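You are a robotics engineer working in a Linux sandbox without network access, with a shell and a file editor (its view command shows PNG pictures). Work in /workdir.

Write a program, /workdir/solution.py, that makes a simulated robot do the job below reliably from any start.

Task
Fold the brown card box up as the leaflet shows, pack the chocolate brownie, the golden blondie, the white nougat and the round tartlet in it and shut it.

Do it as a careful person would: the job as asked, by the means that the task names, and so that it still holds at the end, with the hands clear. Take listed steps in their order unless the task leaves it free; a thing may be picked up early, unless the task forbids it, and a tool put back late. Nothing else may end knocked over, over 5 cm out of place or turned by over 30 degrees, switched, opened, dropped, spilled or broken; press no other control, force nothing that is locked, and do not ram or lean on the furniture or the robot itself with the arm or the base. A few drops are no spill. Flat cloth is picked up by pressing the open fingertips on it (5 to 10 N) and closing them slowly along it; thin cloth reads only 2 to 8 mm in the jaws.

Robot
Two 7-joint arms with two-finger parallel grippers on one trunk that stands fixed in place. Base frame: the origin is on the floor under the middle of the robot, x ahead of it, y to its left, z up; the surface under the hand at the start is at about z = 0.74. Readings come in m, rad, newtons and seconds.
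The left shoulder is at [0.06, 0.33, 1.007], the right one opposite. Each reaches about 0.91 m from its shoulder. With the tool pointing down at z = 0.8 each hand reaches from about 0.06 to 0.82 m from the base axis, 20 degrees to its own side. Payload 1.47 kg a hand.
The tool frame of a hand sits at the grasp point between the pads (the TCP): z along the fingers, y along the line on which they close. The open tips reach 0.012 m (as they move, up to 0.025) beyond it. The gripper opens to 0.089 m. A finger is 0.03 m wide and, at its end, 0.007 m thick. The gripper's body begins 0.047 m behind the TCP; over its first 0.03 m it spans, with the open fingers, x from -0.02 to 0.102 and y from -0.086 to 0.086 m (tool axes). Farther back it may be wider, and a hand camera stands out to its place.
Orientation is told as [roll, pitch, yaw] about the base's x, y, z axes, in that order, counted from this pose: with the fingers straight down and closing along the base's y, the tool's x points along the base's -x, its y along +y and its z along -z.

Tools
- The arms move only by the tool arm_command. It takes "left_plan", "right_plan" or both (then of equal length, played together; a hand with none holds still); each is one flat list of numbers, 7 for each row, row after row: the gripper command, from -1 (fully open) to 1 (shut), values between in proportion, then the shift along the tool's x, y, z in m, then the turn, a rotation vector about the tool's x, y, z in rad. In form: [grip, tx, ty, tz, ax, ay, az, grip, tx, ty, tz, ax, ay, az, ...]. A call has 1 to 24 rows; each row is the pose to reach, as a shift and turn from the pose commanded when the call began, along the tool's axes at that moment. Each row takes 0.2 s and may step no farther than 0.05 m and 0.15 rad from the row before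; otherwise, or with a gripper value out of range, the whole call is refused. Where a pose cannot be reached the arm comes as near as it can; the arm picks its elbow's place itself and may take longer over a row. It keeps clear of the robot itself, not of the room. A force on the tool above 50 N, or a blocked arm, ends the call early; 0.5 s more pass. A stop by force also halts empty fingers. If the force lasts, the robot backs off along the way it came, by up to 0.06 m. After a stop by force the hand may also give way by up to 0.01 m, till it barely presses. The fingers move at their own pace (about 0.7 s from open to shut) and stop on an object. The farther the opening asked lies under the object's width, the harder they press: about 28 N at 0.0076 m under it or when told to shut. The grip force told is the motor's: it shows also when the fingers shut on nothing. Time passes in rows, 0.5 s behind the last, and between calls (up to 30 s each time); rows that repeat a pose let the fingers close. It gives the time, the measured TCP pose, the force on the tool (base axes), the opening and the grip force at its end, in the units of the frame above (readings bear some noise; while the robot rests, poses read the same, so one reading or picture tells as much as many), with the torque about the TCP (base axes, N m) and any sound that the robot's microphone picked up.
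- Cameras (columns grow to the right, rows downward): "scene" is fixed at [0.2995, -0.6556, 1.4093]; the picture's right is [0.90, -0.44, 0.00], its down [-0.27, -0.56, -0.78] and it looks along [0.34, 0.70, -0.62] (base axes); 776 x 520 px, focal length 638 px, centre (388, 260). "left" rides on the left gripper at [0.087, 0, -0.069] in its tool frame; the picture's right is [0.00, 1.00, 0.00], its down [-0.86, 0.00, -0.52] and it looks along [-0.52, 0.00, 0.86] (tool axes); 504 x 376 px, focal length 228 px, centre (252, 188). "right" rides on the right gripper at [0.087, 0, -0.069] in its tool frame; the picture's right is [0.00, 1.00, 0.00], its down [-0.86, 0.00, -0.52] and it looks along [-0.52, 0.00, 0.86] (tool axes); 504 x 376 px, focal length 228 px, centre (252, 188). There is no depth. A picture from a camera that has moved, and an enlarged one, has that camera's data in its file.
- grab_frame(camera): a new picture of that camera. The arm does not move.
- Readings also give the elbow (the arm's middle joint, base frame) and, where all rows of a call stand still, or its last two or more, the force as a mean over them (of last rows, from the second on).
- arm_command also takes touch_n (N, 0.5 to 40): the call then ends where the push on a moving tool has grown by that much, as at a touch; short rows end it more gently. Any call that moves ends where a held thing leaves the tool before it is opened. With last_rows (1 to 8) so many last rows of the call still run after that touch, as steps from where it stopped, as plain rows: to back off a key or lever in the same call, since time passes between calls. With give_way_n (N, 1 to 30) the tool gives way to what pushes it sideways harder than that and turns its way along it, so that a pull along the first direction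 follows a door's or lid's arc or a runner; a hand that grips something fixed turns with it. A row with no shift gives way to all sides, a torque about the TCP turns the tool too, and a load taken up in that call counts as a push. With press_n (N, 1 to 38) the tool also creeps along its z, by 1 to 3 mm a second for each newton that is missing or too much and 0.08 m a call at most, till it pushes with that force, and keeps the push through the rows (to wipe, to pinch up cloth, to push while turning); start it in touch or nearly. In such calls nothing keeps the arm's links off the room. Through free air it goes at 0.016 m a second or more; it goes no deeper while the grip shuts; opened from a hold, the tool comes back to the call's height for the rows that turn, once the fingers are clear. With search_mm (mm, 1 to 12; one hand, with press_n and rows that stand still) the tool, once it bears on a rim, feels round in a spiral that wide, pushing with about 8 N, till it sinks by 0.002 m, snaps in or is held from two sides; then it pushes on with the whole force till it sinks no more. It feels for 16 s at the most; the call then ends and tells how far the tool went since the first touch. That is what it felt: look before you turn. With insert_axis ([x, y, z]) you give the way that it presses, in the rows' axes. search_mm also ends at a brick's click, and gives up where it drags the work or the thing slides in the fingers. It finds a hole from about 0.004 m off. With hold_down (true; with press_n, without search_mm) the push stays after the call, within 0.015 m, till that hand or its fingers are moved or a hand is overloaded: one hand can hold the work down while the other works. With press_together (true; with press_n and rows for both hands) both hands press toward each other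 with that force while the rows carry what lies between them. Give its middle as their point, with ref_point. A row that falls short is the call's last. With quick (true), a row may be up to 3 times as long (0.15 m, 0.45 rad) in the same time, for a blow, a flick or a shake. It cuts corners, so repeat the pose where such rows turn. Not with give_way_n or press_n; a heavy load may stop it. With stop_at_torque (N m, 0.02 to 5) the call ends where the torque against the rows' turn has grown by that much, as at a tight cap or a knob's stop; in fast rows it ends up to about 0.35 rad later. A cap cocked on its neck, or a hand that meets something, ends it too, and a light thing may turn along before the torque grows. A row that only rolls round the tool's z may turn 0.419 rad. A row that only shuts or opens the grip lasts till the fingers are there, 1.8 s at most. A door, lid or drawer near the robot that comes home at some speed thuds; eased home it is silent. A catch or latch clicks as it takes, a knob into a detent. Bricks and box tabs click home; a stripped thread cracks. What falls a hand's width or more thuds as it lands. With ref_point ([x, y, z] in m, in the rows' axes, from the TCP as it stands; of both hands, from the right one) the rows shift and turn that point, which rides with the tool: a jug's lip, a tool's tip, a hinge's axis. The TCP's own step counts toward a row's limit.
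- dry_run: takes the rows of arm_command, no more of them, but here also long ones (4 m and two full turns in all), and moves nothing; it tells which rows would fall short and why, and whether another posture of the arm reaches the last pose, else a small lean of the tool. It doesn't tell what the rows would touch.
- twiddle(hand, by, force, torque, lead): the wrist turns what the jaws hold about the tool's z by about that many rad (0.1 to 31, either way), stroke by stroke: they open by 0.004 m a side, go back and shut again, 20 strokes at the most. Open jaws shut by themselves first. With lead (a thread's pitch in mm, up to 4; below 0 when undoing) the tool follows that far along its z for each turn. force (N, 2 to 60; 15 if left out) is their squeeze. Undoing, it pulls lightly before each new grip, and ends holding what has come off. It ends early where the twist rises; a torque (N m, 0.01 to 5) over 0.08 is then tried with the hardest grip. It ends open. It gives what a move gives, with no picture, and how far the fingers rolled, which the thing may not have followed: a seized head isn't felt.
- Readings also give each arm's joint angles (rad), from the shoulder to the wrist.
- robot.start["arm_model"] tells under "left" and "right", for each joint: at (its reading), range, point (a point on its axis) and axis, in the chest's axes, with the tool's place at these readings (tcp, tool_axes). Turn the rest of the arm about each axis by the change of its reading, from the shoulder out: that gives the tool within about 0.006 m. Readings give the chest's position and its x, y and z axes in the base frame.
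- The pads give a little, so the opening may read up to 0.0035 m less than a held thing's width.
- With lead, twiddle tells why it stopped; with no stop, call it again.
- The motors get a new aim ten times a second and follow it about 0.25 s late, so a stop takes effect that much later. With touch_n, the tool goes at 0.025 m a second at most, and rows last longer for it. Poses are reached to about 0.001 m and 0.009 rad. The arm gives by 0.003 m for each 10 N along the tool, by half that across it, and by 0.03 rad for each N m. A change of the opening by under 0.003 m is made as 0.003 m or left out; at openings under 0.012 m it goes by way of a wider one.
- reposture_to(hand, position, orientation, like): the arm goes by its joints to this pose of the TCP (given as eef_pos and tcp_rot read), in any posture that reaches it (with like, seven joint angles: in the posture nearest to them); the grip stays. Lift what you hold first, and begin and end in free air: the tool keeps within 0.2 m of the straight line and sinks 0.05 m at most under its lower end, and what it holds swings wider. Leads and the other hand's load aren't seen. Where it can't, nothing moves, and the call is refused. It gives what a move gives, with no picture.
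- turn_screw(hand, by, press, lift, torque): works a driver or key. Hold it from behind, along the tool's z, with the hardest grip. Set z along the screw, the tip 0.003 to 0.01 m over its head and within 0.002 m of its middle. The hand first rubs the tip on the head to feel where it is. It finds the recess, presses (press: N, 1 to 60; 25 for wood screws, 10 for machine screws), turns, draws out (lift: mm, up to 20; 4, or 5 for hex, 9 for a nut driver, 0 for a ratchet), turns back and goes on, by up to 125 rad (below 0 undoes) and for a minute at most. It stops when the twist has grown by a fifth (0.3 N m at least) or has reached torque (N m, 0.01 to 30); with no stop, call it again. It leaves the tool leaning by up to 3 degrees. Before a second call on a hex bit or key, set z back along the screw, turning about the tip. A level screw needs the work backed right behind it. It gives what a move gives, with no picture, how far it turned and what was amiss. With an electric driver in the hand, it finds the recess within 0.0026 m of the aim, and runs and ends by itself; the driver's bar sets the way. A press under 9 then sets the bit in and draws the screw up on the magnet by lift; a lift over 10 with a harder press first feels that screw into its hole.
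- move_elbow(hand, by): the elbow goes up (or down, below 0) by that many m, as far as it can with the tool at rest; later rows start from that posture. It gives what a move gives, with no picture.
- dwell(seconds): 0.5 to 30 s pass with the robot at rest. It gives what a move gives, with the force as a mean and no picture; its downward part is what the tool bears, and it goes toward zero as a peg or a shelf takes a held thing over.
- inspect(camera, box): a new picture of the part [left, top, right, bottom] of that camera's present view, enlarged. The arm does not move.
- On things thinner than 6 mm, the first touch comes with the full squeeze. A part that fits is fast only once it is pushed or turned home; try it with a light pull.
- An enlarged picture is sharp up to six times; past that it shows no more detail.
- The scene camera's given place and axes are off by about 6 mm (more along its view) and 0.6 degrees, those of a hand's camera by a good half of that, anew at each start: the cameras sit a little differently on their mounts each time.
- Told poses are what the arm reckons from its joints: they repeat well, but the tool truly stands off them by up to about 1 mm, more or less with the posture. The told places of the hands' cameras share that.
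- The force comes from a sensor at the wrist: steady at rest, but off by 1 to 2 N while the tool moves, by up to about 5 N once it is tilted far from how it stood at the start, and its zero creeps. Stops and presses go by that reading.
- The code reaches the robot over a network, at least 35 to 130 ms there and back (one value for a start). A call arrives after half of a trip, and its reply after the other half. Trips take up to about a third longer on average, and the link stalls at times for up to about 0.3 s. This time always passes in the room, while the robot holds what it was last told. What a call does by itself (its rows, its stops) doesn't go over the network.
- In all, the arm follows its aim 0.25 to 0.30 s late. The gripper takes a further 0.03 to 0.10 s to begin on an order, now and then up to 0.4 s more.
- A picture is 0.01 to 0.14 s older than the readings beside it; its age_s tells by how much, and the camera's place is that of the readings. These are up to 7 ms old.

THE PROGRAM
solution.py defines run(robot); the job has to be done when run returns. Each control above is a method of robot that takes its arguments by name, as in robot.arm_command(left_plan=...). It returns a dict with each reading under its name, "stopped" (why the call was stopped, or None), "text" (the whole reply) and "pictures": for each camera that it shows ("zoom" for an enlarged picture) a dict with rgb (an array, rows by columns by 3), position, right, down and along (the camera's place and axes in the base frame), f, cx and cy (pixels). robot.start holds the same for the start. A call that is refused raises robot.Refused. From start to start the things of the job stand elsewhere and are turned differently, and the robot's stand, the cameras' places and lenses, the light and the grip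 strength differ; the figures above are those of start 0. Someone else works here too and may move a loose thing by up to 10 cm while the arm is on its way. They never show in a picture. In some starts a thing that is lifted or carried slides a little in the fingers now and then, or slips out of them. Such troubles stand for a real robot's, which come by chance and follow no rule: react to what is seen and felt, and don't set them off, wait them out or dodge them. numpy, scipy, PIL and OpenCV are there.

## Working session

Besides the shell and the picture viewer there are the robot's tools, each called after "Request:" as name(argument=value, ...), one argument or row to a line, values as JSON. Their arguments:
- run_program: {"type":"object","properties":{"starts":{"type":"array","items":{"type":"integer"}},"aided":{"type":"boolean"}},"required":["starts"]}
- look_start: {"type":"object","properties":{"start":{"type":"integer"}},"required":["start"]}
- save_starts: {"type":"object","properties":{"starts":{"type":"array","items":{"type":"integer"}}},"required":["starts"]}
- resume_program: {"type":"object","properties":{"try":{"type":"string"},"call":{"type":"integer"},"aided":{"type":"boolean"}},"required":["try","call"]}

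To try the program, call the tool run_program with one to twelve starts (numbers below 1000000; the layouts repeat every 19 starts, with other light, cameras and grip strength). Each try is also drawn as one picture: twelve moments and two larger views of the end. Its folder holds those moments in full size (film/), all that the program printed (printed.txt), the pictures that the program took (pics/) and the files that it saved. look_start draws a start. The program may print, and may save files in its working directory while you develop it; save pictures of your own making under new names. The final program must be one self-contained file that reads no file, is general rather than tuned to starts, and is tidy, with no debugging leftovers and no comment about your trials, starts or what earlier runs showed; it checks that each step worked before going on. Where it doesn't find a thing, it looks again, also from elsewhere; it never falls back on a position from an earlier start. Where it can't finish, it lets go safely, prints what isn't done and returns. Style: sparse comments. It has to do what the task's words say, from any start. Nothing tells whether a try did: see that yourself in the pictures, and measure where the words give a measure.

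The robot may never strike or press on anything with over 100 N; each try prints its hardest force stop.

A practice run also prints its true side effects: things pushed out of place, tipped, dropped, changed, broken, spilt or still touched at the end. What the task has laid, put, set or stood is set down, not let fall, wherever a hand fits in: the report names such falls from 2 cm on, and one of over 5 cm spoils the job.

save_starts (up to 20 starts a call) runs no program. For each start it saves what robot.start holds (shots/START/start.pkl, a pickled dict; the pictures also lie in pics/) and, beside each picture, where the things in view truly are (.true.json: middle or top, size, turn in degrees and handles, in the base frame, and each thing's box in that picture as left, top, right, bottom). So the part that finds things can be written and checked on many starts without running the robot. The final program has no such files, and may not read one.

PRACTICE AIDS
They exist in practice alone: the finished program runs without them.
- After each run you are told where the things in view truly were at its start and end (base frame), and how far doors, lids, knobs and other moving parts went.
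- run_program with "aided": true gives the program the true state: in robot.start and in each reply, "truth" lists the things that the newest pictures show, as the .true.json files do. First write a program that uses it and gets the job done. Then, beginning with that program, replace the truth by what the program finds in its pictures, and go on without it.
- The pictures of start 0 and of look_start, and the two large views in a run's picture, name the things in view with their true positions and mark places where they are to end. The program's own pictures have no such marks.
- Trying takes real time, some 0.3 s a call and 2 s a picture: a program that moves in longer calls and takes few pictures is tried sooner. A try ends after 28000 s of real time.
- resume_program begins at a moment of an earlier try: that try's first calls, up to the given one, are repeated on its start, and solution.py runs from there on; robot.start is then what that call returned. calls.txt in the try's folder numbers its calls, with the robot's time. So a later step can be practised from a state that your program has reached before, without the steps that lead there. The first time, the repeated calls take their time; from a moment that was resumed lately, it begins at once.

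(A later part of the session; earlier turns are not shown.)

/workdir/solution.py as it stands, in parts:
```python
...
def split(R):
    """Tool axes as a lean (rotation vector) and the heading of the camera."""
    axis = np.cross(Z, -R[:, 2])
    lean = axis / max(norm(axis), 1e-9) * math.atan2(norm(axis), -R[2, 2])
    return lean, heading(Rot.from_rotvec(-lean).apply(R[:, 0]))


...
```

View /workdir/view/packed.png

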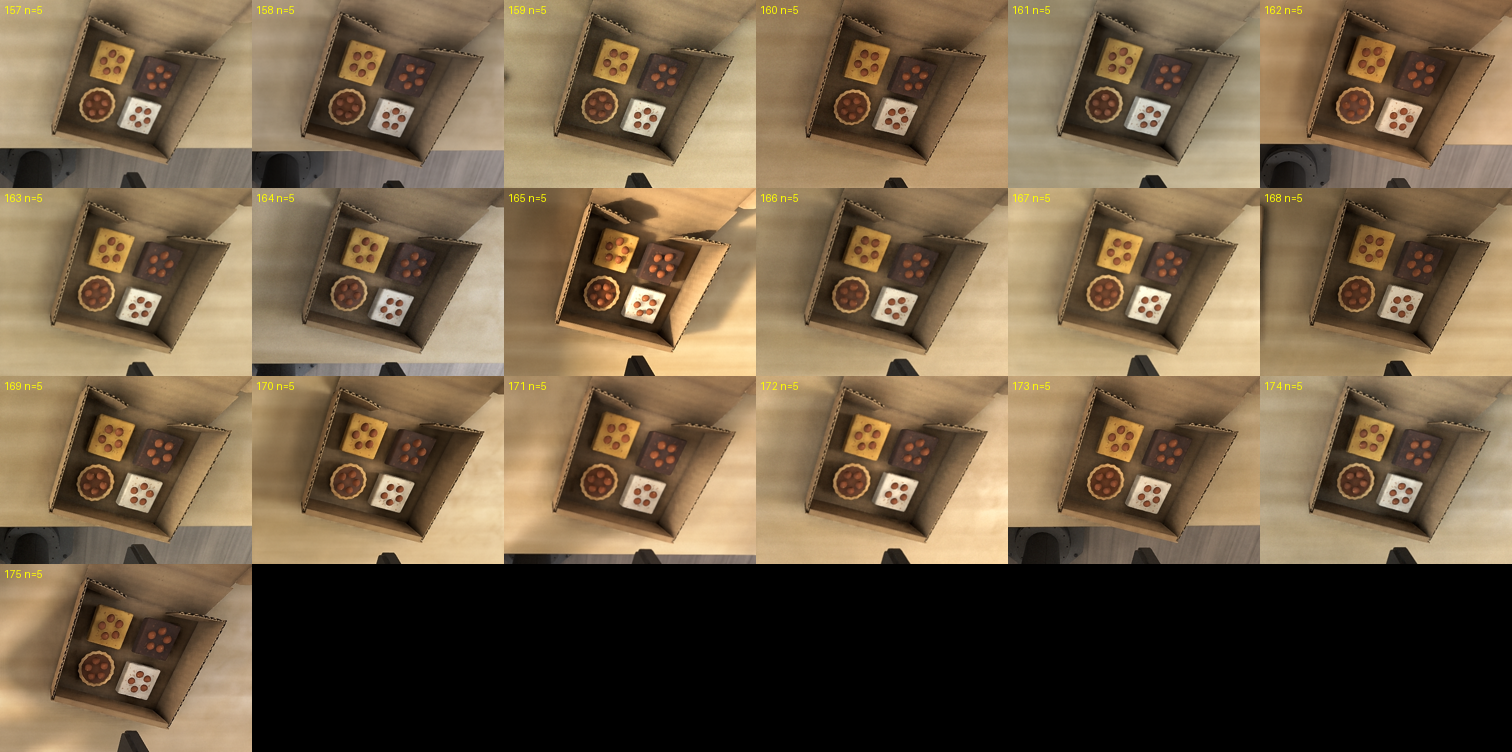

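View /workdir/view/ends.png

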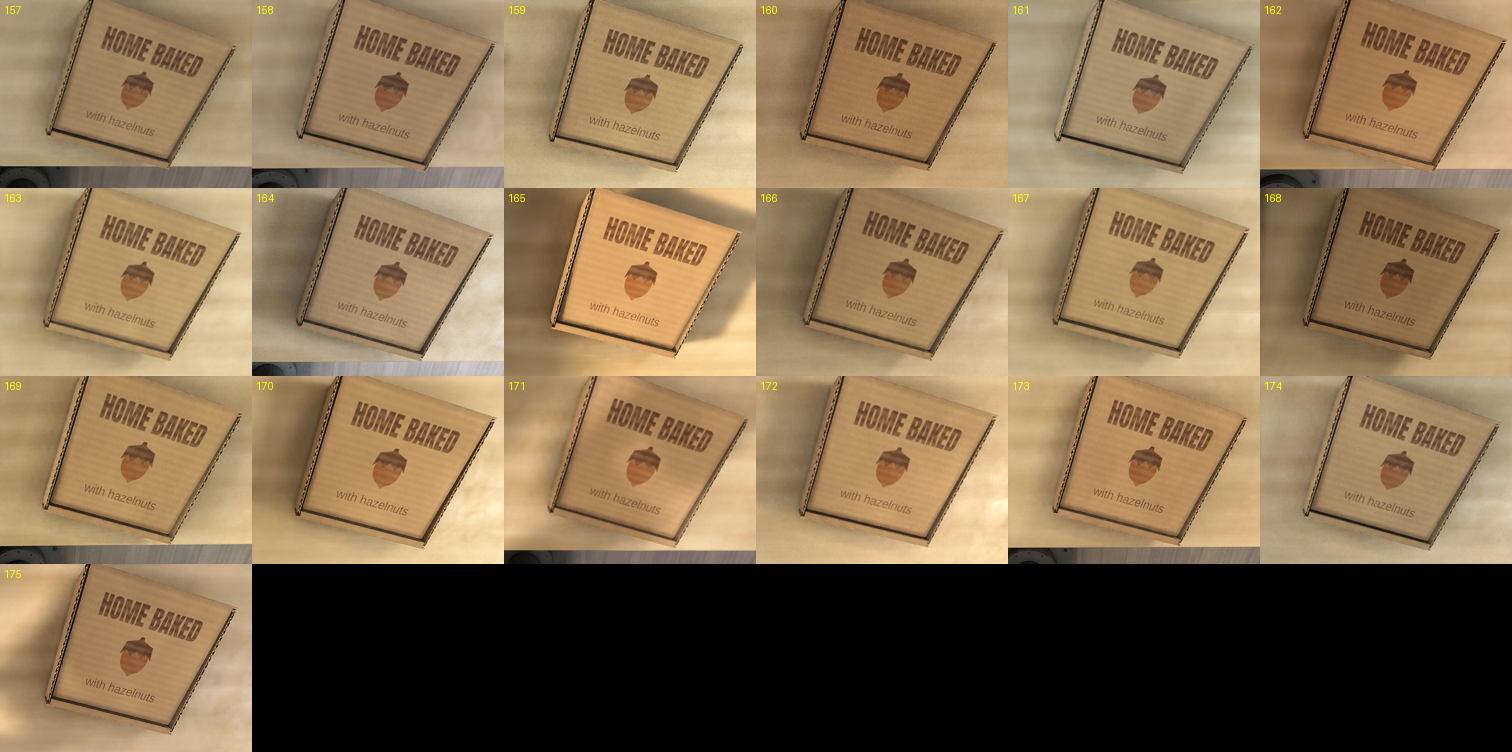

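```bash
cd /workdir && cat > dev/extra.py <<'E'
import glob,os
from PIL import Image, ImageDraw
W,H=300,224
rows=[]
for d,b in (('runs/089_start161',1),('runs/089_start164',0),('runs/089_start168',0),('runs/090_start174',2)):
    pics=sorted(glob.glob(d+'/pics/*.png'),key=lambda p:int(os.path.basename(p).split('_')[0]))
    names=[os.path.basename(p).split('_')[1][:-4] for p in pics]
    ks=[k for k in range(1,len(pics)) if names[k]=='zoom' and names[k-1]=='left']
    rows.append([(d[-3:],pics[k]) for k in range(ks[b]+1,ks[b+1]) if names[k]=='left'])
A=Image.new('RGB',(W*5,H*4))
for j,r in enumerate(rows):
    for i,(s,p) in enumerate(r):
        im=Image.open(p).convert('RGB').resize((W,H));ImageDraw.Draw(im).text((4,4),s+' '+os.path.basename(p),fill='red');A.paste(im,(i*W,j*H))
A.save('view/extra.png')
E
python3 dev/extra.py; cmp solution.py runs/090_start175/solution.py && echo same; cat runs/089_start*/printed.txt runs/090_start*/printed.txt | sort | uniq -c | sort -rn | head
```

```text
same
     19 The box is folded, packed and shut.
```

View /workdir/view/extra.png

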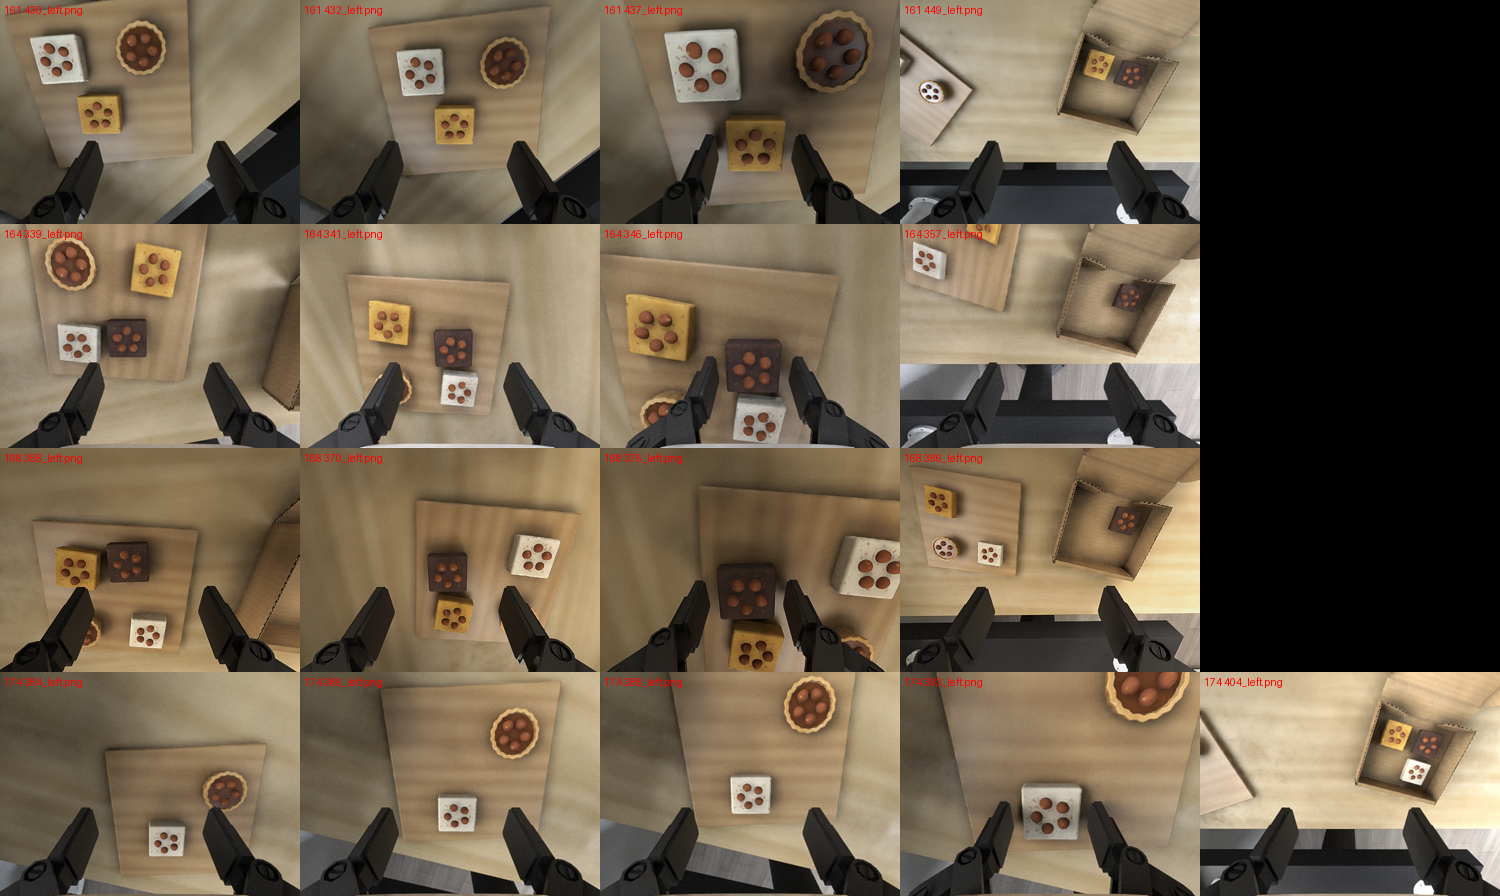

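View /workdir/runs/090_start174/film.png

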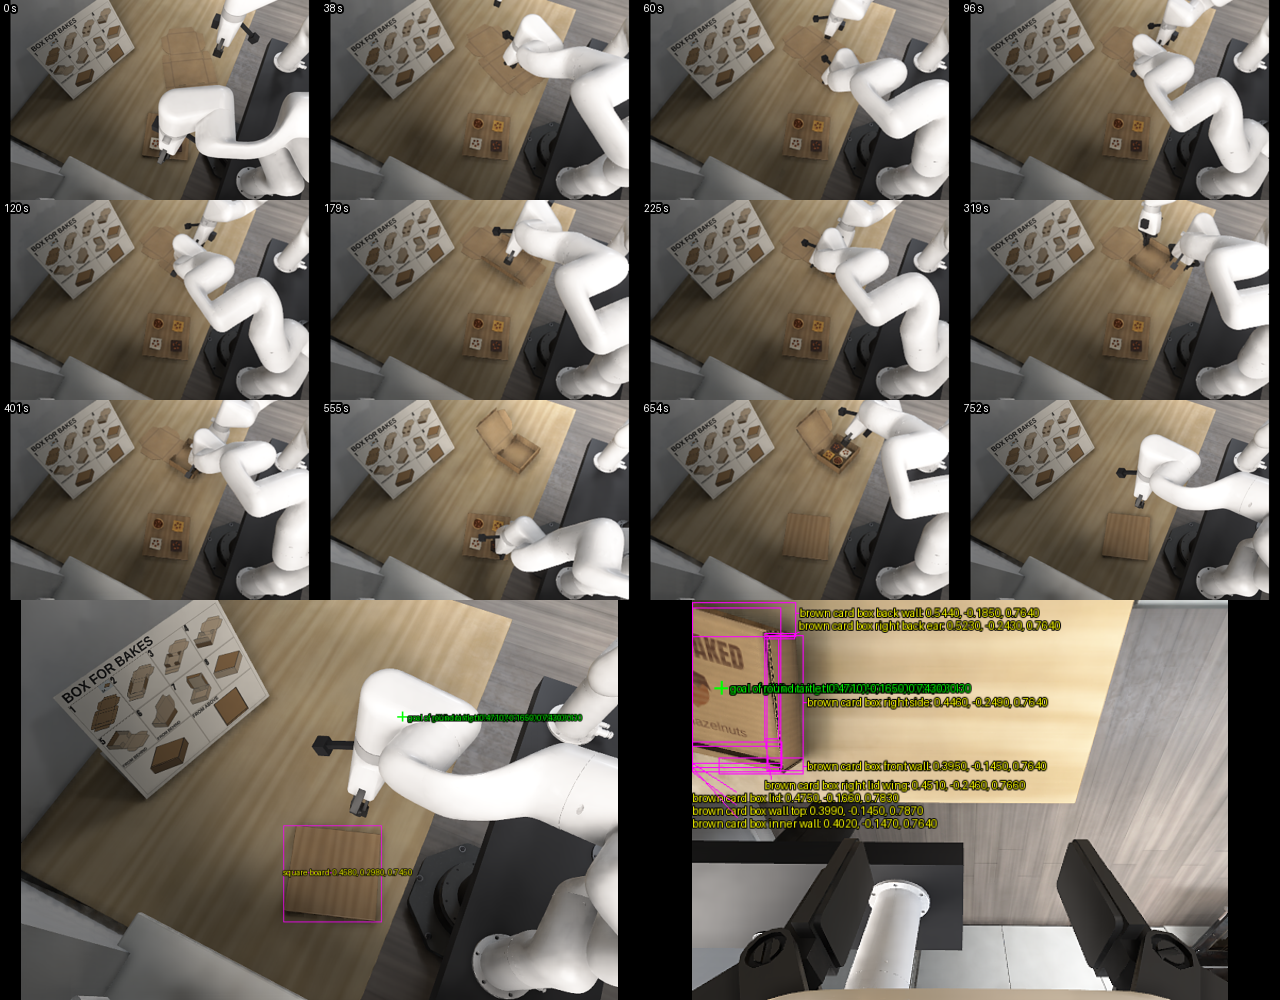

